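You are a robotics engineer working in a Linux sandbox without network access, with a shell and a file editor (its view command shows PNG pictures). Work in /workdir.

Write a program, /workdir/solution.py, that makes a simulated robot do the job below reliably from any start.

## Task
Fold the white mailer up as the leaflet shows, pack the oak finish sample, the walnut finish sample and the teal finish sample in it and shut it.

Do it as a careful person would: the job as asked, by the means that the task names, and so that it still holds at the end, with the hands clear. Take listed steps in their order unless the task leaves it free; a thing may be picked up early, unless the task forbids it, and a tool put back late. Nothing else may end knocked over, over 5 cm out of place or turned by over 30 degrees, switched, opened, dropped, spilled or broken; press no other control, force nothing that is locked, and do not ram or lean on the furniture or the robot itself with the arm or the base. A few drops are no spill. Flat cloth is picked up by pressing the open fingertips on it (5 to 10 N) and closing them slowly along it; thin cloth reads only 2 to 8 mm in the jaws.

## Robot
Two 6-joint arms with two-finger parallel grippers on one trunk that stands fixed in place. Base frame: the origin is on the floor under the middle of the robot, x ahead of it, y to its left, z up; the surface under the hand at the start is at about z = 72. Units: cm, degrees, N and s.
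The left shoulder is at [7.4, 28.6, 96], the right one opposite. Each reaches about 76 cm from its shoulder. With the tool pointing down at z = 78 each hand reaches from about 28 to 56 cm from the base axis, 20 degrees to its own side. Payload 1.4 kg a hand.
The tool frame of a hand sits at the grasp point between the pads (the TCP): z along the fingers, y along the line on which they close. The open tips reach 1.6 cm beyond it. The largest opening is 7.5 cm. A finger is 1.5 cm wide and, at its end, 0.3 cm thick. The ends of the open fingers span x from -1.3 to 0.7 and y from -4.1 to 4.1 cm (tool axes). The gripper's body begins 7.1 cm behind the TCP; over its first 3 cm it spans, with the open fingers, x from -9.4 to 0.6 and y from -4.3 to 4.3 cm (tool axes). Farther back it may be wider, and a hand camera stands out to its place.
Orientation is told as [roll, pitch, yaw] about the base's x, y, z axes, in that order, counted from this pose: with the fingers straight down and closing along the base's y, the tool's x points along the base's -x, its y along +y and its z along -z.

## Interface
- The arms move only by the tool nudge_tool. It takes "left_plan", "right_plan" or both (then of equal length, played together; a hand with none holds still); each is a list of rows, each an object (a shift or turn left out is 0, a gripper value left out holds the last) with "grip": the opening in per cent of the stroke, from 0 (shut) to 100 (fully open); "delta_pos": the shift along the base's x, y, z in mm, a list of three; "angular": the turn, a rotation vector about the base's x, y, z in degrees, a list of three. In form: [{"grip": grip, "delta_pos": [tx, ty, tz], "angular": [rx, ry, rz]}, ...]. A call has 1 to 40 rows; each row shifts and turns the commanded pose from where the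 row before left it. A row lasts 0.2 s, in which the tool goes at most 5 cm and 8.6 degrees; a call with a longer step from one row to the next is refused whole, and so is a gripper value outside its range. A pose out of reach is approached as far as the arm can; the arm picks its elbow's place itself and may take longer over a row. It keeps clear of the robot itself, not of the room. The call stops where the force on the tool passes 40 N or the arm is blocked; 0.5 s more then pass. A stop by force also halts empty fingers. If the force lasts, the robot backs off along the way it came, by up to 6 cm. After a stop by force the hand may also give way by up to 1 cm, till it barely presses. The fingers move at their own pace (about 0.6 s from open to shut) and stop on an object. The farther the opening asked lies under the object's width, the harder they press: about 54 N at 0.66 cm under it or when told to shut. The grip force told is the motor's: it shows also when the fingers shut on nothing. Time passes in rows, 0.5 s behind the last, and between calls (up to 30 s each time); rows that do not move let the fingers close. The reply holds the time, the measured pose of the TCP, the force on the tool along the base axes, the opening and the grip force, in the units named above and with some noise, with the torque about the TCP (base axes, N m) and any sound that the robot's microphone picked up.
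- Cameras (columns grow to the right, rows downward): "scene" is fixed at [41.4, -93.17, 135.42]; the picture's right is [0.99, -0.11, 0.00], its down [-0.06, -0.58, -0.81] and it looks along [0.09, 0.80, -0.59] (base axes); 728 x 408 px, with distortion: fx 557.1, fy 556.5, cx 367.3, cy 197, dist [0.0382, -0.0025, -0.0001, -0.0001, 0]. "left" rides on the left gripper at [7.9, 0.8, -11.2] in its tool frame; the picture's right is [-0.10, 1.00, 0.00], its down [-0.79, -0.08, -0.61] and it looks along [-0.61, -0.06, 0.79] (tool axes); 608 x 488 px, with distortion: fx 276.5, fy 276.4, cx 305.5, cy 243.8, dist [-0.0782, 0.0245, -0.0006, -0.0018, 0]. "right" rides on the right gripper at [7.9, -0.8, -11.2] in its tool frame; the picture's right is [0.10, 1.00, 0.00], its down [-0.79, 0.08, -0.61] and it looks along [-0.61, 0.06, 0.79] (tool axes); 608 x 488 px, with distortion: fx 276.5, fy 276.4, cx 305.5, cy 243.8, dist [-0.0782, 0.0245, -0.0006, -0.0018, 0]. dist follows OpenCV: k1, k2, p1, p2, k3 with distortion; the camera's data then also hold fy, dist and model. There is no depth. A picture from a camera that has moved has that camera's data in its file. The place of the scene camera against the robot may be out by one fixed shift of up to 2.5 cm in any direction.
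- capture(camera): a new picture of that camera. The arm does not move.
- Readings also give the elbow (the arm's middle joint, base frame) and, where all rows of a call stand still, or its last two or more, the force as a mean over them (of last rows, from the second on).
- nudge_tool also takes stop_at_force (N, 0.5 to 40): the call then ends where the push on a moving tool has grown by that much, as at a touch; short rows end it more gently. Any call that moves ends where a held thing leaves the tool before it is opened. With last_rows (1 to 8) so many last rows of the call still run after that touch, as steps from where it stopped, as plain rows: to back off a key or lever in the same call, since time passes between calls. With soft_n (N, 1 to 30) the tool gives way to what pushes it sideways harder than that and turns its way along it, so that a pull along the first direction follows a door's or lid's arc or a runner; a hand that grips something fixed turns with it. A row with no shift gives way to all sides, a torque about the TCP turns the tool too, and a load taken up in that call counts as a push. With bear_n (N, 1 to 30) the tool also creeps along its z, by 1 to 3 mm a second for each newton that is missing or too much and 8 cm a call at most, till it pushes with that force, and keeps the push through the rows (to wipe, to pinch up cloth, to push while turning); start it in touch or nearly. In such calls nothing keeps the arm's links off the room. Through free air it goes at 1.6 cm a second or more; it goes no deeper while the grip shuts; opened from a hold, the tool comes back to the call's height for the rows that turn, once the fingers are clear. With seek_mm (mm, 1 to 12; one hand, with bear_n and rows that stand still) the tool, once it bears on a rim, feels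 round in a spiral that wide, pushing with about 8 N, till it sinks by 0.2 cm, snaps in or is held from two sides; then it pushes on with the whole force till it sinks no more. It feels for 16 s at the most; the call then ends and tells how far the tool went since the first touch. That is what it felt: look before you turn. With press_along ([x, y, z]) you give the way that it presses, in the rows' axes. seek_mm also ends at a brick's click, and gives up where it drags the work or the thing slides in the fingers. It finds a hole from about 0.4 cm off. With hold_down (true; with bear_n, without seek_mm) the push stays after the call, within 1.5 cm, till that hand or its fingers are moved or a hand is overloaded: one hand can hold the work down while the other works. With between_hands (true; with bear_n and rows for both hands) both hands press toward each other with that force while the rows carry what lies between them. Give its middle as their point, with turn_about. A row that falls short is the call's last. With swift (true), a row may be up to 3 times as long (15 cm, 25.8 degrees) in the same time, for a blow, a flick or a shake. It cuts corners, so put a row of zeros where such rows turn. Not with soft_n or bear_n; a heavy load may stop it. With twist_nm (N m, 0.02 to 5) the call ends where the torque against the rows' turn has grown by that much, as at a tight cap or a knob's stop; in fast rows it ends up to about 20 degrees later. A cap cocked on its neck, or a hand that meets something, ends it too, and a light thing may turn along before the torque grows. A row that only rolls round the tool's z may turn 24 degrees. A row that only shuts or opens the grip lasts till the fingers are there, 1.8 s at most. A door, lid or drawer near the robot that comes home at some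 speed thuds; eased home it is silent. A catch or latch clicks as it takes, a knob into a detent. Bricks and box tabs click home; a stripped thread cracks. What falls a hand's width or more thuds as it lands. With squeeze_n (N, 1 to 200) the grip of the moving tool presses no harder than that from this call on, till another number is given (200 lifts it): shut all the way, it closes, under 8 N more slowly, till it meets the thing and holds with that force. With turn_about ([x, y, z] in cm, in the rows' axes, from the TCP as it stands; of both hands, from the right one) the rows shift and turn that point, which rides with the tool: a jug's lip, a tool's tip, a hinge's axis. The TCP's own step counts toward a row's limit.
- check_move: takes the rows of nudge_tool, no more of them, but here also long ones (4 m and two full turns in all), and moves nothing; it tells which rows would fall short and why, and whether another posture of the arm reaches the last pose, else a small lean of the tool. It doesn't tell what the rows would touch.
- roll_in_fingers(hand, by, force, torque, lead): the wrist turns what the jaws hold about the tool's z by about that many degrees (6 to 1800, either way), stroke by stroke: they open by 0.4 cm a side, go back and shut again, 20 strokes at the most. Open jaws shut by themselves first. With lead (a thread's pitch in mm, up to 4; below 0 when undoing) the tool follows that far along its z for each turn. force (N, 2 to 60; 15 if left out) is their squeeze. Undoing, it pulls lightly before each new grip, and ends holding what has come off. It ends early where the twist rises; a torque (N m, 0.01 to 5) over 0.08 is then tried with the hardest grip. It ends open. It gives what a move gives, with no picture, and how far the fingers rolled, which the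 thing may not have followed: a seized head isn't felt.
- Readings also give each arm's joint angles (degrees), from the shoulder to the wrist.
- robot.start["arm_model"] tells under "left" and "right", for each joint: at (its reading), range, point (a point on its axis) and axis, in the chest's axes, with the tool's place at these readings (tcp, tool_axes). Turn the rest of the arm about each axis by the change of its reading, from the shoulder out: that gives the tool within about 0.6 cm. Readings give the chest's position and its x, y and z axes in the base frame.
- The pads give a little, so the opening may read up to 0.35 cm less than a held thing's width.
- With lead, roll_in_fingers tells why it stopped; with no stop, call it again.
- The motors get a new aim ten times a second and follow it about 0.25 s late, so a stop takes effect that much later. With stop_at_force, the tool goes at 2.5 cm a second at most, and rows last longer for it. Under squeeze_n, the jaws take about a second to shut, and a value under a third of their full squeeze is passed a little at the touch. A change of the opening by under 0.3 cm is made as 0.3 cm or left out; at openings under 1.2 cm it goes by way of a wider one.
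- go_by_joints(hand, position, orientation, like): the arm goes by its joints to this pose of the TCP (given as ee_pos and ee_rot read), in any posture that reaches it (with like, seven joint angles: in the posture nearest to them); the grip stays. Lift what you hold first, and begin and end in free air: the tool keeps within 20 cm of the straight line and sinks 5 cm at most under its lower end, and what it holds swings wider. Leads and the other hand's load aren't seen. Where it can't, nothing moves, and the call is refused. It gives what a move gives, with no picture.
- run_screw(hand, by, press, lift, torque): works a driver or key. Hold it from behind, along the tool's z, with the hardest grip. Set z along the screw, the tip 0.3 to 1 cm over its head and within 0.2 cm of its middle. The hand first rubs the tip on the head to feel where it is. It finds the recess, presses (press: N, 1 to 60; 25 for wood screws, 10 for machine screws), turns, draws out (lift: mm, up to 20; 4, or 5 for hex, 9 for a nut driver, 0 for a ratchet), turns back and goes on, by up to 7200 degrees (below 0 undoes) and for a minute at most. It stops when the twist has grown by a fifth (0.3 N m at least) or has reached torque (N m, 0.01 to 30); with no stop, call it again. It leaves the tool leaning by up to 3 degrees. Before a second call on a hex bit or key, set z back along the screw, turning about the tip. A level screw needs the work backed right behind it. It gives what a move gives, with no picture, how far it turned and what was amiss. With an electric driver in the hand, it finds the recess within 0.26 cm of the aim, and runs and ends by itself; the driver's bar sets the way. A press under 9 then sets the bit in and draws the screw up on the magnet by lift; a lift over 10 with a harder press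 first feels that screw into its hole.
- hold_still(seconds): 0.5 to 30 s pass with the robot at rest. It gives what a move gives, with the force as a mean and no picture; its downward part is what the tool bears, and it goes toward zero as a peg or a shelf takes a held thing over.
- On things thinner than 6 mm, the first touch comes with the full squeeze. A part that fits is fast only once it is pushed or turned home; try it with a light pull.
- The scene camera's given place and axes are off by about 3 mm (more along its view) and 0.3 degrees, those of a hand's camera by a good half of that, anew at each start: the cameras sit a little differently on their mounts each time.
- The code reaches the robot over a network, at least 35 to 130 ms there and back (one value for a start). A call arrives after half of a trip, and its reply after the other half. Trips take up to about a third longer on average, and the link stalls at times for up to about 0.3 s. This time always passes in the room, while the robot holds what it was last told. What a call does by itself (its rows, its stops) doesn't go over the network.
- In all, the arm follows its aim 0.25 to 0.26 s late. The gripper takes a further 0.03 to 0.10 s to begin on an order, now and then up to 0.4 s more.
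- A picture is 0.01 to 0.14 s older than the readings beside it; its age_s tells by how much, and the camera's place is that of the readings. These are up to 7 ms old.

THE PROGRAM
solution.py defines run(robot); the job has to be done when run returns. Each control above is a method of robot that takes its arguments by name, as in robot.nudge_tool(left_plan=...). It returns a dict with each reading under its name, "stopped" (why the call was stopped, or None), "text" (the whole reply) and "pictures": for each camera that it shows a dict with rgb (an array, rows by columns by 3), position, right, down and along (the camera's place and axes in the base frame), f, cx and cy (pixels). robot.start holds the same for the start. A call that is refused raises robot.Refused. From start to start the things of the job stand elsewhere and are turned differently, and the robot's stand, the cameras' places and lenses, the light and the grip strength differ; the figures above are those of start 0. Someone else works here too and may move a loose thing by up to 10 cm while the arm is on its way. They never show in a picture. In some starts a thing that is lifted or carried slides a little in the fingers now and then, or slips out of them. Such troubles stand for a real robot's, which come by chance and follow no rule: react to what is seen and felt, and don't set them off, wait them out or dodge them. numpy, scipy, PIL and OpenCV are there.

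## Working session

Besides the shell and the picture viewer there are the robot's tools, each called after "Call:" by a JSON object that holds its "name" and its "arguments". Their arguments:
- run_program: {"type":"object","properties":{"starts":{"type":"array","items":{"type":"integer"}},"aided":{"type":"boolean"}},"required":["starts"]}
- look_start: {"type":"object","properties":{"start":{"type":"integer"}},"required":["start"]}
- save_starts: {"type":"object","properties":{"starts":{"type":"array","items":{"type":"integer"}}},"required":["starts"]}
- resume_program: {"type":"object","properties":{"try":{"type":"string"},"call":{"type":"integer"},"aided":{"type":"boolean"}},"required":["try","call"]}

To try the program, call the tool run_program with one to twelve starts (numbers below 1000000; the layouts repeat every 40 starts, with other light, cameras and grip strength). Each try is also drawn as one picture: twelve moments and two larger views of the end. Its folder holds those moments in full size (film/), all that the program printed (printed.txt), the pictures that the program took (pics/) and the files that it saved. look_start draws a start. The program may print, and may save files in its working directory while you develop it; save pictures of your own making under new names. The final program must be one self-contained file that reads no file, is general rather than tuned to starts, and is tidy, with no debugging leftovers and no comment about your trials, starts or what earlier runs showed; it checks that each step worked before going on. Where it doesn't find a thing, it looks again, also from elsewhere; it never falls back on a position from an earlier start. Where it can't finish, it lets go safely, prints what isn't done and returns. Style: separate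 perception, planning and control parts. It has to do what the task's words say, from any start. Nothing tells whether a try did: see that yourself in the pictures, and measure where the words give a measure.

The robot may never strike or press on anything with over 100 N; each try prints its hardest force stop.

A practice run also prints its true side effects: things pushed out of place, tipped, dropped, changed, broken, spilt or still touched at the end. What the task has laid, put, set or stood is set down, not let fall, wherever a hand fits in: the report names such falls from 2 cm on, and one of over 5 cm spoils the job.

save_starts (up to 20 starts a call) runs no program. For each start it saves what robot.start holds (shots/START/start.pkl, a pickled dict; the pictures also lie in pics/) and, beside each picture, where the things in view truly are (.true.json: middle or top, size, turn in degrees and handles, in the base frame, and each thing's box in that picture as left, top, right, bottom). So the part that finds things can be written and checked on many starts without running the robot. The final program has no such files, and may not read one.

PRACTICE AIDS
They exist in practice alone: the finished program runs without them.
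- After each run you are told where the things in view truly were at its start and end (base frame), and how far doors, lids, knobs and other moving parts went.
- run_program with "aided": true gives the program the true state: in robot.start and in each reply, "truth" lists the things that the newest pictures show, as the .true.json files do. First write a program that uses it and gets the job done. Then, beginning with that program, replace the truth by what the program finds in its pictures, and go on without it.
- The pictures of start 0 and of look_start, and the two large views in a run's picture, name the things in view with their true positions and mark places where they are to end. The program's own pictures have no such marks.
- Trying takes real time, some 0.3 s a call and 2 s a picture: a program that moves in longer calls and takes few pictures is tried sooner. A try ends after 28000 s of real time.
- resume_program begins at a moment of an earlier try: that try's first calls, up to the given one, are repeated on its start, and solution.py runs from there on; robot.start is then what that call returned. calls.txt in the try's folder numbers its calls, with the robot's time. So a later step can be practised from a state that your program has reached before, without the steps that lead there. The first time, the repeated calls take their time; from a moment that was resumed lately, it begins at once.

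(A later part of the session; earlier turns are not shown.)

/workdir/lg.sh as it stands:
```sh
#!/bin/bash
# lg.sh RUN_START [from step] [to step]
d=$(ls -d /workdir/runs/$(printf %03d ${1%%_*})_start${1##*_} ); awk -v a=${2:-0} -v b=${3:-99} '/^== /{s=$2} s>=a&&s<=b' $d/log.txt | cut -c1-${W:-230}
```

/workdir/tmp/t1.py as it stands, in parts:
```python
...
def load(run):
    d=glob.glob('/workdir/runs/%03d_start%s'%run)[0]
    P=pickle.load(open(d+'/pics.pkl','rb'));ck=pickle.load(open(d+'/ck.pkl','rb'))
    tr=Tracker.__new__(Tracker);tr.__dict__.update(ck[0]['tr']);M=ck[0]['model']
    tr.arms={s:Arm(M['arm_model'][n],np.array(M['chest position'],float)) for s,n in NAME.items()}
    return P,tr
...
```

```bash
cd /workdir && ls runs | tail -8; cut -c1-200 runs/085*/log.txt
```

```text
081_start21
082_start21
083_start21
084_start11
084_start2
084_start33
084_start5
085_start5
LOOK 0 right share 0.94 score 30 [40.2 11.2 76.6] B[0.3 -0.2 -0.8] bw 62/62 fw 10/11
87#53 x_1:1768 R[-10.7 -2.9 2.7]l39e[-0.6 0.6 -0.1] fw=32
88#54 x_1:1768 R[-8.7 -3. 4.7]l38e[0.6 0.5 1.3] fw=57
89#55 x_1:1768 R[-6.6 -3.1 5.6]l33e[0.5 0.4 1.2] fw=78
90#56 x_1:1768 R[-4.9 -3.2 5.3]l33e[0.4 0.3 1.1] fw=94
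91#57 x_1:1768 R[-4.4 -3.4 3.8]l33 fw=102
92#58 x_1:1768 R[-4.3 -3.4 3.8]l33e[-0.8 0.1 -0.1] fw=105
92#59 x_1:1768 R[-4.1 -3.3 3.7]l33e[-0.9 0.2 -0.7] fw=108
93#60 x_1:1768 R[-4. -3.3 3.8]l32e[-1.2 0.2 -1.1]
94#61 x_1:1768 R[-3.4 -3.2 4.1]l33e[-0.9 0.3 -1.1] fw=114
96#62 x_1:1770 R[-8.1 -3.3 4.9]l44 fw=61
97#63 x_1:1771 R[-5.9 -3.3 6.]l43 fw=84
98#64 x_1:1771 R[-4.1 -3.5 5.8]l38 fw=102
99#65 x_1:1771 R[-2.3 -3.6 5.2]l35e[0.2 -0.1 0.7] fw=120
100#66 x_1:1771 R[-1.5 -3.6 4.6]l33e[0.5 -0.1 0.9] fw=129
101#67 x_1:1771 R[-1.4 -3.6 4.5]l33e[0.8 -0.1 1.] fw=131
{'fw': 130.8, 'bw': 61.7}
102#68 x_1:1774 R[-1.8 -3.6 3.8]l31 fw=133
{'fw': 132.8, 'bw': 61.7}
104#69 x_1:1774 R[-1.6 -3.5 3.4]l31 fw=136 lfe=-4 rfe=-4
{'fw': 136.5, 'bw': 61.7, 'rfe': -3.5, 'lfe': -3.5}
106#70 x_1:1774 R[-1.3 -3.6 3.2]l30 fw=141 lfe=-12 rfe=-12
{'fw': 141.0, 'bw': 61.7, 'rfe': -12.5, 'lfe': -12.5}
107#71 x_1:1774 R[-1. -3.6 2.9]l30 fw=146 lfe=-25 rfe=-25
{'fw': 145.7, 'bw': 61.7, 'rfe': -24.7, 'lfe': -24.7}
109#72 x_1:1774 R[-0.7 -3.5 2.3]l30e[0.1 -0. -0.6] fw=153 lfe=-51 rfe=-51
{'fw': 153.3, 'bw': 61.7, 'rfe': -50.8, 'lfe': -50.8}
{'fw': 153.5, 'bw': 61.7, 'rfe': -53.8, 'lfe': -53.8}
131#74 x_1:1776 R[-15.2 -2. 16.9]l10 o7.5 fw=92 lfe=-30 rfe=-30
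{'fw': 91.8, 'bw': 61.7, 'lfe': -29.6, 'rfe': -29.6}
LOOK 1 right share 0.84 score 101 [40.6 11.6 76.6] B[0. 0.2 -0.2] bw 59/62 fw 91/92 lfe 0/-30 rfe 0/-30
134#76 x_1:1781 R[-8.4 0.1 1.3]l56
135#77 x_1:1782 R[-6.1 0.1 0.9]l56
138#78 x_1:1784 L[3.1 0.5 12.3]l23
141#79 x_1:1785 L[14.1 0.2 7.5]l54
143#80 x_1:1787 L[7. 0.2 7.]l52e[-0.8 0.2 0.8] bw=79 B[-0.3 0.2 -0.2]
144#81 x_1:1787 L[4.6 0.1 6.5]l43e[-0.7 0.1 1.1] bw=100
145#82 x_1:1787 L[3.2 0.1 5.5]l35e[-0.5 0.1 1.] bw=116
146#83 x_1:1787 L[2.5 0.1 4.2]l28 bw=129
146#84 x_1:1787 L[2.1 0.2 3.9]l26 bw=134
{'fw': 91.7, 'bw': 133.6, 'lfe': -29.6, 'rfe': -29.6}
148#85 x_1:1790 L[2. 0.2 3.8]l25e[0.3 0.2 -0.5]
{'fw': 91.7, 'bw': 134.6, 'lfe': -29.6, 'rfe': -29.6}
149#86 x_1:1790 L[1.8 0.1 3.7]l24 bw=137 lbe=-3 rbe=-3
{'fw': 91.7, 'bw': 137.4, 'lfe': -29.6, 'rfe': -29.6, 'lbe': -3.2, 'rbe': -3.2}
151#87 x_1:1790 L[1.6 0.1 3.5]l24e[0.2 0.1 -0.5] bw=140 lbe=-7 rbe=-7
{'fw': 91.7, 'bw': 139.9, 'lfe': -29.6, 'rfe': -29.6, 'lbe': -7.1, 'rbe': -7.1}
152#88 x_1:1790 L[1.4 0.1 3.2]l24e[0.2 0.1 -0.5] bw=143 lbe=-13 rbe=-13
{'fw': 91.7, 'bw': 142.8, 'lfe': -29.6, 'rfe': -29.6, 'lbe': -12.7, 'rbe': -12.7}
153#89 x_1:1790 L[1.2 0.1 2.9]l24e[0.2 0.1 -0.6] bw=146 lbe=-20 rbe=-20
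{'fw': 91.7, 'bw': 145.8, 'lfe': -29.6, 'lbe': -19.9, 'rfe': -29.6, 'rbe': -19.9}
{'fw': 91.6, 'bw': 150.2, 'lid': -2.9, 'lbe': -36.6, 'lfe': -29.6, 'rbe': -36.6, 'rfe': -29.6}
172#91 x_1:1792 L[13. -0.1 8.2]l45 bw=89 rbe=-18
{'fw': 91.5, 'bw': 89.2, 'lfe': -29.6, 'rfe': -29.6, 'rbe': -17.6}
176#92 x_1:1793 R[-15.1 -1.9 17.1]l10 o7.5 lbe=-18
{'bw': 89.2, 'rbe': -17.6, 'lbe': -17.6, 'fw': 91.5, 'rfe': -29.6}
{'bw': 89.2, 'rbe': -17.6, 'lbe': -17.6, 'fw': 91.5, 'rfe': -29.6}
END t 186 cpu 1 bw=89 fw=92 lfe=-30 rfe=-30 lbe=-18 rbe=-18
```

```bash
cd /workdir && W=170 ./lg.sh 84_2 4 11
```

```text
== 4 fold_back_wall call 96
164#97 fold_back:1147 R[-8.9 0.2 0.9]l50
165#98 fold_back:1148 R[-6.4 -0. 0.9]l51
168#99 fold_back:1151 L[2.9 0.2 12.4]l22
171#100 fold_back:1155 L[14.4 -0. 8.]l55e[0.4 -0. 0.5]
173#101 fold_back:1158 L[7.4 0.1 7.9]l52e[-0.6 0.1 1.] bw=78 B[-0.2 0. 0.2]
174#102 fold_back:1158 L[5.2 -0. 7.2]l42 bw=92 tilt2
174#103 fold_back:1158 L[3.4 -0. 6.8]l36 bw=108 tilt2
175#104 fold_back:1158 L[2.1 -0.1 5.9]l30 bw=123
177#105 fold_back:1158 L[0.8 0.1 5.1]l25 bw=135
177#106 fold_back:1158 L[0.5 0.1 4.9]l24e[0.9 0.1 0.5] bw=137 lbe=-2 rbe=-2
178#107 fold_back:1158 L[0.4 0.1 4.8]l24e[0.9 0.1 0.3] lbe=-4 rbe=-4 B[-0.5 0. 0.2]
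179#108 fold_back:1158 L[0.2 0.1 4.8]l24e[0.8 0.1 0.2] bw=138 lbe=-5 rbe=-5
180#109 fold_back:1158 L[0. 0. 4.7]l24e[0.6 0. 0.2]
203#111 fold_back:1160 L[13. 0. 8.4]l45 bw=81 rbe=-1
206#112 fold_back:1162 R[-15.2 -1.9 16.8]l10 o7.5 lbe=-1
LOOK 23 right share 0.85 score 132 [40.2 11.4 76.1] B[0.1 -0. -0.] bw 80/81 fw 77/77 lid 0/0
== 5 hold_front_wall call 113
209#114 hold_fron:1172 R[-36.3 -0.4 21.9]l0 o7.5
213#115 hold_fron:1174 L[-6.8 8.1 17.3]l23 o5.0
215#116 hold_fron:1177 L[-6.2 5.1 4.1]l27 o5.0
218#117 hold_fron:1178 L[-6.3 5. 4.1]l28 o0.3
225#118 carry:1210 L[3.2 7.6 4.]l25 o0.3 bw=72 fw=90 B[-0.4 0.9 -76.1]
226#119 hold_fron:1183 L[-5.8 5.2 3.9]l25 o0.3 B[-0.2 0.2 -0.1]
228#120 hold_fron:1185 R[-7.2 -12.3 18.7]l10 o7.5
LOOK 24 right share 0.84 score 89 [39. 11.2 0.4] B[0.2 -0. -0.5] bw 71/72 fw 90/90 lid 0/-1
== 6 fold_ears(-1,) call 121
232#122 fold_ear:1243 R[8.6 -13.5 1.7]l57
233#123 fold_ear:1244 R[5. -13.4 1.3]l57 rbe=26
234#124 fold_ear:1244 R[3.3 -12.5 1.4]l57e[-0.4 -0.2 -0.6] rbe=48
235#125 fold_ear:1244 R[2.3 -10.8 1.7]l57e[-0.6 -0.1 -0.8] bw=69 rbe=73
236#126 fold_ear:1244 R[2.3 -9.4 2.]l56e[-0.8 -0.3 -1.1] bw=62 rbe=87
237#127 fold_ear:1244 R[2.7 -8.1 2.1]l56e[-0.8 -0.1 -1.] bw=56 rbe=105
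238#128 fold_ear:1244 R[3.3 -7.5 2.3]l56e[-0.6 -0.1 -0.8] bw=48 rbe=115
238#129 fold_ear:1244 R[3.4 -7.4 2.4]l56e[-0.3 -0.1 -0.7] bw=44
239#130 fold_ear:1244 R[3.5 -7.4 2.4]l56e[-0.1 -0.3 -0.7]
246#132 fold_ear:1246 R[-0.2 -18.1 8.7]l57 bw=57 rbe=67
250#133 fold_ear:1243 R[-8. -13.6 2.6]l38
251#134 fold_ear:1244 R[-4.7 -13.1 2.9]l39 rfe=22
252#135 fold_ear:1244 R[-3.2 -12.3 2.8]l39 rfe=50
253#136 fold_ear:1244 R[-1.9 -11.2 2.6]l39 rfe=74
254#137 fold_ear:1244 R[-1.4 -9.4 2.8]l39 rfe=102
255#138 fold_ear:1244 R[-2. -7.6 2.8]l39 rfe=130
256#139 fold_ear:1244 R[-2.8 -6.5 2.8]l38 rfe=149
257#140 fold_ear:1244 R[-2.8 -6.5 2.7]l38
257#141 fold_ear:1244 R[-2.8 -6.4 2.7]l38
258#142 fold_ear:1244 R[-2.7 -6.4 2.8]l38
259#143 fold_ear:1244 R[-2.7 -6.4 2.9]l39
260#144 fold_ear:1244 R[-2.9 -6.3 2.8]l39
267#146 fold_ear:1246 R[-0.1 -18.1 8.5]l38e[-0.1 -0.1 -0.5] rfe=89
271#147 right_bac:1274 R[13.2 -12. 7.5]l48e[0.3 -0.7 -0.1] bw=60 B[0.5 0.3 1.9]
274#148 right_bac:1275 R[5.5 -12.1 9.5]l47e[0.5 -0.8 -1.] bw=91 fw=92 rw=4 tilt3
276#149 right_bac:1276 R[0. -20. 12.8]l35 bw=74 fw=90 rw=1
278#150 fold_ears:1267 R[-7.1 -11.9 19.]l11 o7.5
LOOK 25 right share 0.87 score 100 [39.4 11.4 2.] B[0.1 0.1 -0.4] rbe 67/67 rfe 89/89 bw 74/74 lid 0/-0 rw 2/1
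== 7 clamp_ears call 151
281#152 clamp_ear:1329 L[-5.7 5.1 3.9]l25 o0.3 R[1.1 -10. 2.5]l39 o4.5 fw=87
283#153 clamp_ear:1330 R[1.1 -10.1 0.9]l39 o4.5
285#154 clamp_ear:1330 R[1.2 -9.9 1.4]l39e[-0.2 -0.1 -0.7] o4.5
286#155 clamp_ear:1330 R[1.3 -9.9 1.7]l39e[-0.1 -0.1 -0.7] o4.5
287#156 clamp_ear:1330 R[1.3 -9.8 2.2]l39 o4.5
288#157 clamp_ear:1332 R[1.3 -9.8 2.2]l39 o1.2 rbe=82
290#158 clamp_ear:1333 R[1.3 -9.7 2.2]l39 o0.3 rbe=88 rfe=87
294#159 clamp_ear:1334 R[1.1 -9.4 0.9]l38 o0.3 bw=86 rfe=89
296#160 clamp_ear:1335 R[1.1 -9.4 0.8]l38 o0.2
297#161 let_go:1218 L[-5.7 5.2 3.9]l25 o0.3
298#162 let_go:1219 L[-5.8 5.3 3.9]l25 o3.0
300#163 let_go:1220 L[-5.8 6.5 9.9]l25 o3.0
302#164 clamp_ear:1339 L[-7.2 12.1 19.3]l11 o7.5
LOOK 26 left share 0.94 score 129 [39.3 11.6 1.9] B[0.1 -0.1 -0.2] bw 85/86 fw 88/88 lid 0/-0 lw -1/0
== 8 fold_ears(1,) call 165
305#166 fold_ear:1243 L[7.7 13.8 1.4]l57
307#167 fold_ear:1244 L[4. 13.5 1.3]l57 lbe=35
308#168 fold_ear:1244 L[2.9 12.4 1.9]l57 lbe=55
308#169 fold_ear:1244 L[2.1 11. 2.5]l57 lbe=75
310#170 fold_ear:1244 L[1.7 9.2 3.2]l58 lbe=98
310#171 fold_ear:1244 L[2.4 7.8 3.3]l57 lbe=118
311#172 fold_ear:1244 L[3.4 6.7 3.4]l57 lbe=145
312#173 fold_ear:1244 L[3.8 6.4 3.6]l58 lbe=153
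319#175 fold_ear:1246 L[-0.3 18.2 9.1]l57
323#176 fold_ear:1243 L[-7.9 13.7 3.2]l38
325#177 fold_ear:1244 L[-4.9 13.6 3.2]l39 lbe=88 lfe=24
326#178 fold_ear:1244 L[-3.5 12.7 3.2]l39 lfe=48
326#179 fold_ear:1244 L[-2.5 11.3 3.2]l39 lfe=71
327#180 fold_ear:1244 L[-2. 9.7 3.1]l39 lfe=98
328#181 fold_ear:1244 L[-2.1 7.9 3.]l39 lfe=124
329#182 fold_ear:1244 L[-3. 6.3 2.9]l38 lfe=149
336#184 fold_ear:1246 L[-0.1 18.3 8.9]l38
339#185 fold_ears:1267 L[-6.9 12.2 19.2]l11 o7.5 lfe=86
LOOK 27 left share 0.92 score 143 [39.3 11.4 1.7] B[0.2 0. -0.] lbe 87/? lfe 85/86 bw 85/86 lid 0/-0 lw -1/0
== 9 lock_wall(1,) call 186
342#187 roll_side:1291 L[0.1 25.6 3.2]l42
345#188 roll_side:1292 R[1.1 -9.7 0.8]l40 o0.2 L[0. 25.7 1.1]l42 row=11 tilt11
346#189 roll_side:1293 L[-0.3 21.1 0.9]l42 tilt11
349#190 roll_side:1294 R[1.4 -9.2 0.9]l39 o0.2 liw=6 low=13 lwt=7 row=1
351#191 roll_side:1295 L[0.3 10.9 10.9]l40e[0.3 0.7 -0.1] lfe=89 low=84
352#192 roll_side:1298 L[0.2 9.8 10.5]l39 o3.0 lbe=90 liw=13 low=90 lwt=16 B[0.4 0.2 -0.]
353#193 roll_side:1298 L[0.1 9.2 9.6]l35 o5.0 lwt=39
354#194 roll_side:1298 L[-0. 8.6 8.4]l32 o6.5 lwt=62
355#195 roll_side:1298 L[-0. 8.7 6.7]l32 o6.5 low=88 lwt=89
356#196 roll_side:1300 L[0.1 8.6 5.]l32 o5.5 liw=34 lwt=90
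357#197 roll_side:1300 L[0.3 8.4 3.8]l33 o4.2 liw=39 lwt=98
358#198 roll_side:1300 L[0.5 9.2 3.1]l33 o2.4 liw=63
359#199 roll_side:1302 L[0.8 8.7 2.2]l34 o3.2 liw=59
361#200 roll_side:1303 L[0.7 9.8 2.2]l34e[0.2 0.4 0.5] o0.9 liw=107 lwt=74
363#201 roll_side:1304 L[3. 9.5 2.9]l47 o1.5 liw=102 lwt=78
366#202 press_hom:1312 L[3. 9.7 2.8]l48e[0.1 0.3 0.9] o0.9 low=90 lwt=80 heard: click, click
368#203 press_hom:1314 L[3.1 9.7 2.7]l49e[0.1 0.3 0.8] o0.9
369#204 press_hom:1315 L[3.3 9.8 2.8]l49e[0.3 0.5 0.8] o0.9
371#205 lock_wall:1358 L[3.2 10. 2.8]l49 o0.9
374#206 lock_wall:1359 L[3.5 9.6 2.9]l49 o0.9
376#207 let_go:1218 R[1.3 -9.5 0.8]l39 o0.2
378#208 let_go:1219 R[1.4 -9.4 1.]l39 o3.0 rbe=75
379#209 let_go:1220 R[-0.4 -9.1 5.8]l39 o3.0 rbe=67
380#210 lock_wall:1362 R[-6.9 -11.9 18.9]l11 o7.5 bw=87
LOOK 28 right share 0.77 score 89 [39.7 11.5 1.2] B[0.1 0.1 -0.1] lid -3/-0 rw -1/1 rbe 67/?
== 10 fold_ears(-1,) call 211
384#212 fold_ear:1243 R[2.7 -13. 2.3]l57
386#213 fold_ear:1244 R[1.4 -9.4 2.6]l57 rbe=94
386#214 fold_ear:1244 R[2.1 -7.8 2.7]l57 rbe=115
388#215 fold_ear:1244 R[3. -6.6 2.8]l57 rbe=140
388#216 fold_ear:1244 R[3.6 -6.2 3.1]l57 rbe=151
395#218 fold_ear:1246 R[0.1 -17.9 8.7]l57
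398#219 fold_ears:1267 R[-6.9 -11.8 18.9]l11 o7.5
LOOK 29 right share 0.76 score 90 [39.7 11.7 1.4] B[0.2 -0. -0.3] rbe 87/? rfe 89/89 bw 89/87 lid -2/-0 rw -1/1
== 11 lock_wall(-1,) call 220
401#221 roll_side:1291 R[0.2 -25.5 2.9]l42
403#222 roll_side:1292 L[2.9 10.2 2.8]l50 o0.9 R[0.2 -25.5 0.6]l42 B[0.2 0.3 -0.9] tilt11
405#223 roll_side:1293 R[0.3 -20.8 0.7]l42 tilt11
407#224 roll_side:1294 L[3. 9.3 2.9]l49 o0.9 liw=100 riw=5 row=12 rwt=6 B[0.3 -0. 0.3] tilt2
410#225 roll_side:1295 R[0.2 -10.8 10.2]l39e[0.2 -0.6 -0.7] rbe=89 row=82
411#226 roll_side:1298 R[0.1 -10.2 9.7]l38e[-0.1 -0.4 -0.5] o3.0 rbe=90 rfe=90 riw=11 row=90 rwt=14
412#227 roll_side:1298 R[0. -9.7 8.8]l34e[-0.1 -0.5 -0.6] o5.0 riw=14 rwt=42
412#228 roll_side:1298 R[-0.1 -9.3 7.7]l32e[-0.1 -0.4 -0.6] o6.5 riw=12 rwt=70
414#229 roll_side:1298 R[-0.1 -9.1 6.1]l32e[-0.1 -0.7 -0.6] o6.5 rwt=99
414#230 roll_side:1300 R[0.2 -8.1 4.9]l33 o5.5 riw=22
416#231 roll_side:1300 R[0.6 -7.9 4.]l34e[0.3 0.7 0.4] o4.2 riw=34
416#232 roll_side:1300 R[0.6 -8.7 3.5]l34e[0.3 0.4 0.7] o2.6 riw=55
418#233 roll_side:1302 R[0.9 -8.4 2.3]l34e[0.4 0.3 0.6] o3.2
419#234 roll_side:1303 R[1. -9.3 2.4]l34e[0.5 0.1 0.7] o0.9 riw=107 rwt=73 B[0.2 0.3 0.3]
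422#235 roll_side:1304 R[2.9 -9.3 2.3]l47 o1.5 riw=100 rwt=80
424#236 press_hom:1312 R[3.2 -9.3 2.2]l48 o0.9 heard: click, click
427#237 press_hom:1314 R[3.2 -9.1 2.1]l48 o0.9 riw=95 rwt=86
429#238 press_hom:1315 R[3.2 -9.3 2.1]l48 o0.9
431#239 lock_wall:1358 R[3.1 -9.4 2.1]l48 o0.9
434#240 lock_wall:1359 R[3.2 -9. 2.1]l48 o0.9
436#241 let_go:1218 L[2.8 9.9 2.8]l49 o0.9
437#242 let_go:1219 L[2.8 9.9 2.8]l49 o3.0
438#243 let_go:1220 L[0.7 9.6 7.9]l49 o3.0
441#244 lock_wall:1362 L[-7. 12.1 18.9]l11 o7.5 bw=89 fw=89
LOOK 30 left share 0.87 score 73 [39.7 12. 1.9] B[0.3 -0. -0.3] lid -2/-0 lw -2/0 lbe 90/?
```

```bash
cd /workdir && cat > tmp/q1.py <<'EOF'
import pickle,glob,sys,numpy as np
np.set_printoptions(precision=2,suppress=True,linewidth=200)
from scipy.spatial.transform import Rotation as Ro
D=np.diag([-1.,1,-1])
for d in sorted(glob.glob('runs/084_*')):
    ck=pickle.load(open(d+'/ck.pkl','rb')); last={}
    print(d)
    for s,n in ((1,'left'),(-1,'right')):
        o=[]
        for c in ck:
            cmd=c['hands']['command'][s]; r=c['reply']
            if s in last and np.allclose(last[s],cmd): continue
            last[s]=cmd
            t=c['target'][s]
            if t[0][2,3]>89 and t[1]>7 and not np.any(t[2]):
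                R=Ro.from_euler('xyz',r[n+'_ee_rot'],degrees=True).as_matrix()@D
                o.append(np.r_[np.array(r[n+'_ee_pos'])-cmd[:3,3],Ro.from_matrix(R@cmd[:3,:3].T).as_rotvec(degrees=True)])
        o=np.array(o); print(n,len(o),'mean',o.mean(0),'sd',o.std(0),'max',abs(o).max(0))
        print('   x',o[:,0])
EOF
python tmp/q1.py; cat off.py
```

```text
runs/084_start11
left 15 mean [-0.04 -0.09 -0.01 -0.06  0.15 -0.12] sd [0.06 0.08 0.09 0.13 0.25 0.24] max [0.13 0.27 0.25 0.29 0.64 0.51]
   x [ 0.   -0.   -0.01  0.06 -0.11 -0.13 -0.11 -0.09 -0.12 -0.01  0.01 -0.02  0.03  0.04 -0.08]
right 24 mean [-0.12 -0.08 -0.07 -0.15  0.2   0.07] sd [0.15 0.12 0.28 0.3  0.32 0.21] max [0.51 0.29 0.8  0.84 1.08 0.49]
   x [ 0.   -0.09 -0.01 -0.06 -0.   -0.02 -0.07  0.03 -0.27 -0.16 -0.28 -0.51 -0.23 -0.13  0.08  0.1  -0.17 -0.23 -0.1   0.15 -0.22 -0.22 -0.   -0.35]
runs/084_start2
left 26 mean [ 0.    0.01  0.03 -0.09  0.08  0.09] sd [0.08 0.11 0.1  0.19 0.22 0.16] max [0.22 0.27 0.26 0.51 0.66 0.39]
   x [ 0.    0.06  0.02  0.22 -0.   -0.05 -0.15  0.13  0.05 -0.14  0.06 -0.05  0.05 -0.06 -0.07  0.    0.01 -0.09 -0.03  0.13  0.06 -0.04 -0.02  0.01  0.03 -0.14]
right 23 mean [-0.05  0.02 -0.13  0.11  0.03 -0.02] sd [0.11 0.12 0.16 0.27 0.3  0.22] max [0.31 0.26 0.47 0.74 0.64 0.45]
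   x [ 0.   -0.14  0.01  0.02  0.15 -0.01  0.08 -0.05 -0.11 -0.16 -0.03 -0.08 -0.12 -0.16 -0.09  0.1   0.07  0.07  0.03 -0.09 -0.11 -0.19 -0.31]
runs/084_start33
left 11 mean [-0.04  0.05  0.04 -0.1   0.16  0.06] sd [0.08 0.06 0.07 0.18 0.24 0.2 ] max [0.18 0.16 0.19 0.38 0.48 0.52]
   x [ 0.    0.03  0.02  0.1  -0.11 -0.09 -0.06 -0.08  0.01 -0.12 -0.18]
right 19 mean [-0.28 -0.1   0.01 -0.04 -0.05 -0.25] sd [0.24 0.14 0.16 0.16 0.26 0.23] max [0.68 0.32 0.34 0.34 0.54 0.6 ]
   x [ 0.   -0.02  0.05 -0.08 -0.04 -0.02 -0.04 -0.27 -0.37 -0.18 -0.22 -0.25 -0.48 -0.52 -0.39 -0.61 -0.54 -0.68 -0.63]
runs/084_start5
left 14 mean [ 0.    0.1  -0.05  0.18  0.08 -0.07] sd [0.08 0.15 0.14 0.21 0.21 0.3 ] max [0.15 0.29 0.32 0.48 0.39 0.49]
   x [ 0.    0.09  0.15  0.09 -0.1   0.12 -0.07  0.01  0.07 -0.07 -0.1   0.   -0.08 -0.08]
right 18 mean [-0.14 -0.05  0.09 -0.01  0.03 -0.2 ] sd [0.12 0.11 0.17 0.21 0.23 0.21] max [0.41 0.21 0.41 0.43 0.46 0.51]
   x [ 0.   -0.04 -0.13 -0.02 -0.05  0.04 -0.24 -0.08 -0.14  0.03 -0.15 -0.31 -0.19 -0.21 -0.17 -0.14 -0.41 -0.33]
"""offline check: off.py START [-v] [seed]"""
import sys,pickle,numpy as np,os,glob
sys.path.insert(0,'/workdir/tmp')
import model as M; from geo import truth,start,mframe
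from scipy.spatial.transform import Rotation as Rot
PLAT=dict(p=M.box((-20,15),(-36,36),(79,85.3)))
VERB='-v' in sys.argv;CARDS='-c' in sys.argv
class Fake:
    class Refused(Exception): pass
    def __init__(s,n,seed):
        st=start(n);s.start=st;s.T=truth(n);s.t=0;s.seed=seed;s.out=[];s.hist=[]
        s.P={h:M.H(M.rmat(st[h+'_ee_rot']),st[h+'_ee_pos']) for h in M.KIN}; s.q={h:np.delete(st[h+'_joint angles'],2) for h in M.KIN}; s.o={h:7.5 for h in M.KIN}
    def attach(s,job,g):
        s.job=job;s.g=g;tr=job.tracker;c,a=mframe(s.T);p=np.r_[c,g['wrap'](np.degrees(a)+90)]
        if s.seed: tr.state[3:]+=np.random.default_rng(s.seed).normal(size=36)*np.tile(g['Arm'].SPREAD,2)
        ex=tr.expect
        def expect(*a): ex(*a);tr.state[:3]=p;tr.expect=ex
        tr.expect=expect
        def samples(h,plane,span):
            if span==10: return {k:np.zeros(3) for k in g['SAMPLES']}
            return {k:np.r_[np.array(s.T[k+' finish sample']['centre'][:2])-plane[:2,3],s.T[k+' finish sample']['yaw']] for k in g['SAMPLES']}
        job.eyes.samples=samples
        aim=g['Arm'].aim;s.miss=s.lean=0
        def aim0(arm,goal,force,point,joints,error):
            c,j=aim(arm,goal,force*0,point,joints,error);T=arm.true_tool(j+arm.sag(j),error)
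            s.miss=max(s.miss,np.linalg.norm(g['apply'](T@g['inverse'](goal),point)-point));s.lean=max(s.lean,np.linalg.norm(g['turn_vector'](T[:3,:3]@goal[:3,:3].T)));return c,j
        g['Arm'].aim=aim0
    def reply(s):
        r=dict(t=round(s.t,1),stopped=None,text='',pictures={})
        for h in M.KIN:
            r.update({h+'_ee_pos':s.P[h][:3,3].copy(),h+'_ee_rot':Rot.from_matrix(s.P[h][:3,:3]@M.R0).as_euler('xyz',degrees=True),h+'_opening':s.o[h],h+'_joint angles':np.insert(s.q[h],2,0)})
        w=s.g['caller']() or ''
        if w.startswith(('pick','pack')): r['right_opening']=max(5.2,s.o['right'])
        if w.startswith('hold_side'): r['left_opening']=r['right_opening']=.9
        if w.startswith('press_hom'): r['text']='click'
        return r
    def hold_still(s,seconds): s.t+=seconds;return s.reply()
    def nudge_tool(s,left_plan=None,right_plan=None,**kw):
        pl={h:p for h,p in (('left',left_plan),('right',right_plan)) if p}; n=len(next(iter(pl.values()))); s.t+=0.2*n+0.6;g=s.g;tr=s.job.tracker
        cl=(99,'','');pc=(99,'');err=0;low=(99,'');lim={h:99 for h in pl};cards={};S_={'left':1,'right':-1}
        PP=g['panel_poses'](tr.angles);ob={k:M.ap(g['on_table'](tr.place)@PP[k],[[x,y,z] for x,y in P.outline for z in(0,.3)]) for k,P in g['PANELS'].items()}
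        ob.update({k:M.ap(g['on_table'](v),M.box((-4,4),(-2.6,2.6),(0,3))) for k,v in s.job.samples.items() if k not in s.job.packed})
        for i in range(n):
            for h,p in pl.items():
                r=p[i];T=s.P[h];T[:3,3]+=np.array(r.get('delta_pos',[0,0,0]))/10;T[:3,:3]=Rot.from_rotvec(r.get('angular',[0,0,0]),degrees=True).as_matrix()@T[:3,:3]
                if 'grip' in r: s.o[h]=r['grip']*0.075
                s.q[h],e=M.KIN[h].ik(T,s.q[h]);err=max(err,e);lim[h]=min(lim[h],np.abs(s.q[h][:,None]-M.KIN[h].lim).min())
            if i%2==0 or i==n-1:
                S={h:M.arm_shapes(h,s.q[h],s.o[h]) for h in M.KIN}
                cl=min(cl,M.clearance(S['left'],S['right'],skip=()))
                for h in pl:
                    pc=min(pc,M.clearance({k:v for k,v in S[h].items() if k not in('upper','elbow')},PLAT,skip=())[:2])
                    pc=min(pc,(min(v[:,0].min() for k,v in S[h].items() if k in('cam','rod','motor','m5','rail'))-11,'x11'))
                    arm=tr.arms[S_[h]];Tt=arm.true_tool(s.q[h]+arm.sag(s.q[h]),tr.error(S_[h]));hs={k:M.ap(Tt,v) for k,v in M.hand_shapes(s.o[h]).items()}
                    low=min(low,min((v[:,2].min()-72,k) for k,v in hs.items() if k not in('f1','f2')))
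                    if CARDS:
                        for k,v in ob.items():
                            d=M.clearance(hs,{k:v},skip=())
                            if d[0]<.6: key=h[0]+'.'+(k if ' ' not in k else ''.join(w[0] for w in k.split()))+('' if d[1] in('f1','f2') else ':'+d[1]);cards[key]=min(cards.get(key,9),d[0])
        bad=err>0.1 or s.miss>.3 or cl[0]<2.5 or pc[0]<2 or low[0]<0.5
        if bad or VERB or cards or s.lean>2: print('!!' if bad else '  ',g['caller'](),*(['ik%.1f'%err]*bool(err>.1)+['miss%.1f'%s.miss]*bool(s.miss>.3)+['lean%.0f'%s.lean]*bool(s.lean>2)+['arms %.1f %s %s'%cl]*(cl[0]<4)+['plat %.1f %s'%pc]*bool(pc[0]<3)+['low %.1f %s'%low]*bool(low[0]<1)),*['%s%s'%(k,'' if d<.05 else '~%.1f'%d) for k,d in cards.items()],*[f'{h[0]}{np.round(s.q[h]).astype(int)}' for h in pl if bad or VERB],np.round(tr.place) if bad else '')
        s.miss=s.lean=0
        return s.reply()
if __name__=='__main__':
    a=[int(x) for x in sys.argv[1:] if x[0]!='-'];os.chdir('/tmp');open('log.txt','w')
    src=''.join(open(f).read() for f in sorted(glob.glob('/workdir/src/[a-z]_*.py')))+open('/workdir/dev.py').read()+'FAKE=True\n'
    f=Fake(a[0],a[1] if len(a)>1 else 0);g={};exec(compile(src,'/workdir/solution.py','exec'),g);g['run'](f);print('time',round(f.t))
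```

```bash
cd /workdir && grep -h -o 'heard.*' runs/0[6-8]*/log.txt | sort | uniq -c | sort -rn | head; W=190 ./lg.sh 84_2 15 15 | head -40;  W=190 ./lg.sh 84_2 18 19
```

```text
      6 heard: click, click
      1 heard: thud
== 15 pack('oak',) call 259
480#260 pack:1454 L[-5.1 21.2 19.1]l11 o7.5
482#261 pick:1499 R[-17.3 -31.7 10.]l25e[0.4 0.4 -0.4] o7.5
SAMPLES 33 w[7.4 -5.2 55.4] o[-0.1 -0.1 55.6]
484#263 pick:1511 R[-15.8 -29.8 4.7]l35e[0.6 0.4 -0.2] o7.5
485#264 pick:1512 R[-16. -29.8 2.]l35 o7.5 stopped in row 4 (right hand): the force on the tool passed its limit at 40 N (the readings are from after the stop); the commanded pose is now the
!! TROUBLE stopped in row 4 (right hand): the force on the tool passed its limit at 40 N (the readings are from after the stop); the commanded pose is now the measured one
== 15 RECOVER call 264
486#265 withdraw:950 L[-5. 21.2 19.1]l11 o7.5
488#266 withdraw:951 L[-7.1 12. 18.9]l10 o7.5
488#267 let_go:1218 R[-16.1 -29.9 1.9]l35 o7.5
490#268 let_go:1219 R[-16. -29.9 2.]l35 o5.1
491#269 let_go:1220 R[-17.4 -31.4 7.1]l35 o5.1
492#270 withdraw:950 R[-17.5 -31.4 16.6]l34 o5.1
495#271 withdraw:951 R[-6.9 -12. 19.]l11 o7.5 heard: thud
LOOK 34 left share 0.85 score 102 [42. 8. 2.4] B[0.3 0.1 -0.2] lid -3/-1 tuck -0/0 lw 92/93 rw -1/1
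LOOK 35 right share 0.88 score 101 [42. 8.1 2.4] B[0.2 0.1 -0.2] lid -3/-1 tuck -0/0 lw 97/93 rw 1/1
503#274 in_mailer:1480 L[-5.1 20.9 19.1]l10 o7.5
LOOK 36 left share 0.83 score 89 [42. 8.2 3.1] B[0.2 -0.1 -0.9] lid -3/-1
SAMPLES 37
== 15 pack('oak',) call 276
504#277 pack:1454 L[-4.9 20.9 19.1]l10 o7.5
506#278 pick:1499 R[-18.9 -31.9 10.4]l25 o7.5
SAMPLES 38 w[7.4 -5.1 55.6] o[-1.4 -1.7 55.]
507#280 pick:1511 R[-18.7 -31.8 5.1]l35 o7.5
509#281 pick:1512 R[-18.9 -31.7 2.]l35 o7.5
511#282 pick:1513 R[-18.9 -31.7 2.]l35 o5.2
512#283 pick:1514 R[-19.3 -31.7 4.7]l34 o5.2
514#284 pack:1464 R[-2.1 -17.1 9.4]l29 o5.2
LOOK 39 left share 0.84 score 94 [42. 8.3 3.2] B[0.2 -0.2 -0.9] lid -3/-1
516#286 pack:1470 R[-0.3 -1.1 9.2]l34 o5.2
517#287 pack:1470 R[0.4 -1. 2.1]l35 o5.2
519#288 pack:1471 R[0.2 -1.1 0.9]l34 o5.2
520#289 pack:1472 R[0.5 -0.9 1.2]l35 o6.8
522#290 pack:1473 R[-1.8 -16.9 9.5]l29 o7.5
523#291 in_mailer:1480 L[-5. 21. 19.1]l10 o7.5
LOOK 40 left share 0.77 score 74 [42. 8.3 3.1] B[0.2 -0.2 -0.8] lid -3/-1
SAMPLES 41 o[-0.1 -0.8 -179.]
== 18 hold_for_shutting call 327
567#328 hold_side:1196 L[-1.9 9.6 5.1]l54 o3.5
570#329 hold_side:1198 L[-1.8 9.6 5.1]l54 o0.9
572#330 hold_side:1199 L[-1.8 9.1 5.2]l54 o0.9
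574#331 hold_side:1202 R[-7. -12.1 19.1]l10 o7.5
LOOK 50 right share 0.73 score 48 [42.1 8.1 2.5] B[0. 0.1 -0.3] lid -2/-1
== 19 fold_wing(-1,) call 332
577#333 swing_win:1399 R[8.1 -12.3 12.7]l65 o0.4
582#334 swing_win:1400 R[6.6 -7.3 13.9]l68e[2.6 -2.4 1.5] lid=5 rw=68 B[0.7 1.3 3.8]
593#336 swing_win:1402 R[-0.9 -15.5 14.2]l65 bw=91 rw=38 B[0.1 1.1 -0.3]
596#337 fold_wing:1386 R[-7.1 -12. 19.1]l10 o7.5 lid=2
LOOK 51 right share 0.77 score 59 [42. 9.1 2.5] B[0.1 0.1 -0.3] lid 3/2 rw 39/38
600#339 swing_win:1399 R[7.8 -12.4 12.5]l65 o0.4
606#340 swing_win:1400 R[4.4 -5. 12.7]l66 lid=-4 rw=154
616#342 swing_win:1402 R[-0.8 -15.5 14.1]l65 bw=89 rw=92
619#343 fold_wing:1386 R[-7.1 -11.8 19.]l11 o7.5 lid=-1
LOOK 52 right share 0.77 score 70 [42.1 9. 3.] B[0.1 0.1 -0.2] lid -2/-1 rw 91/92
```

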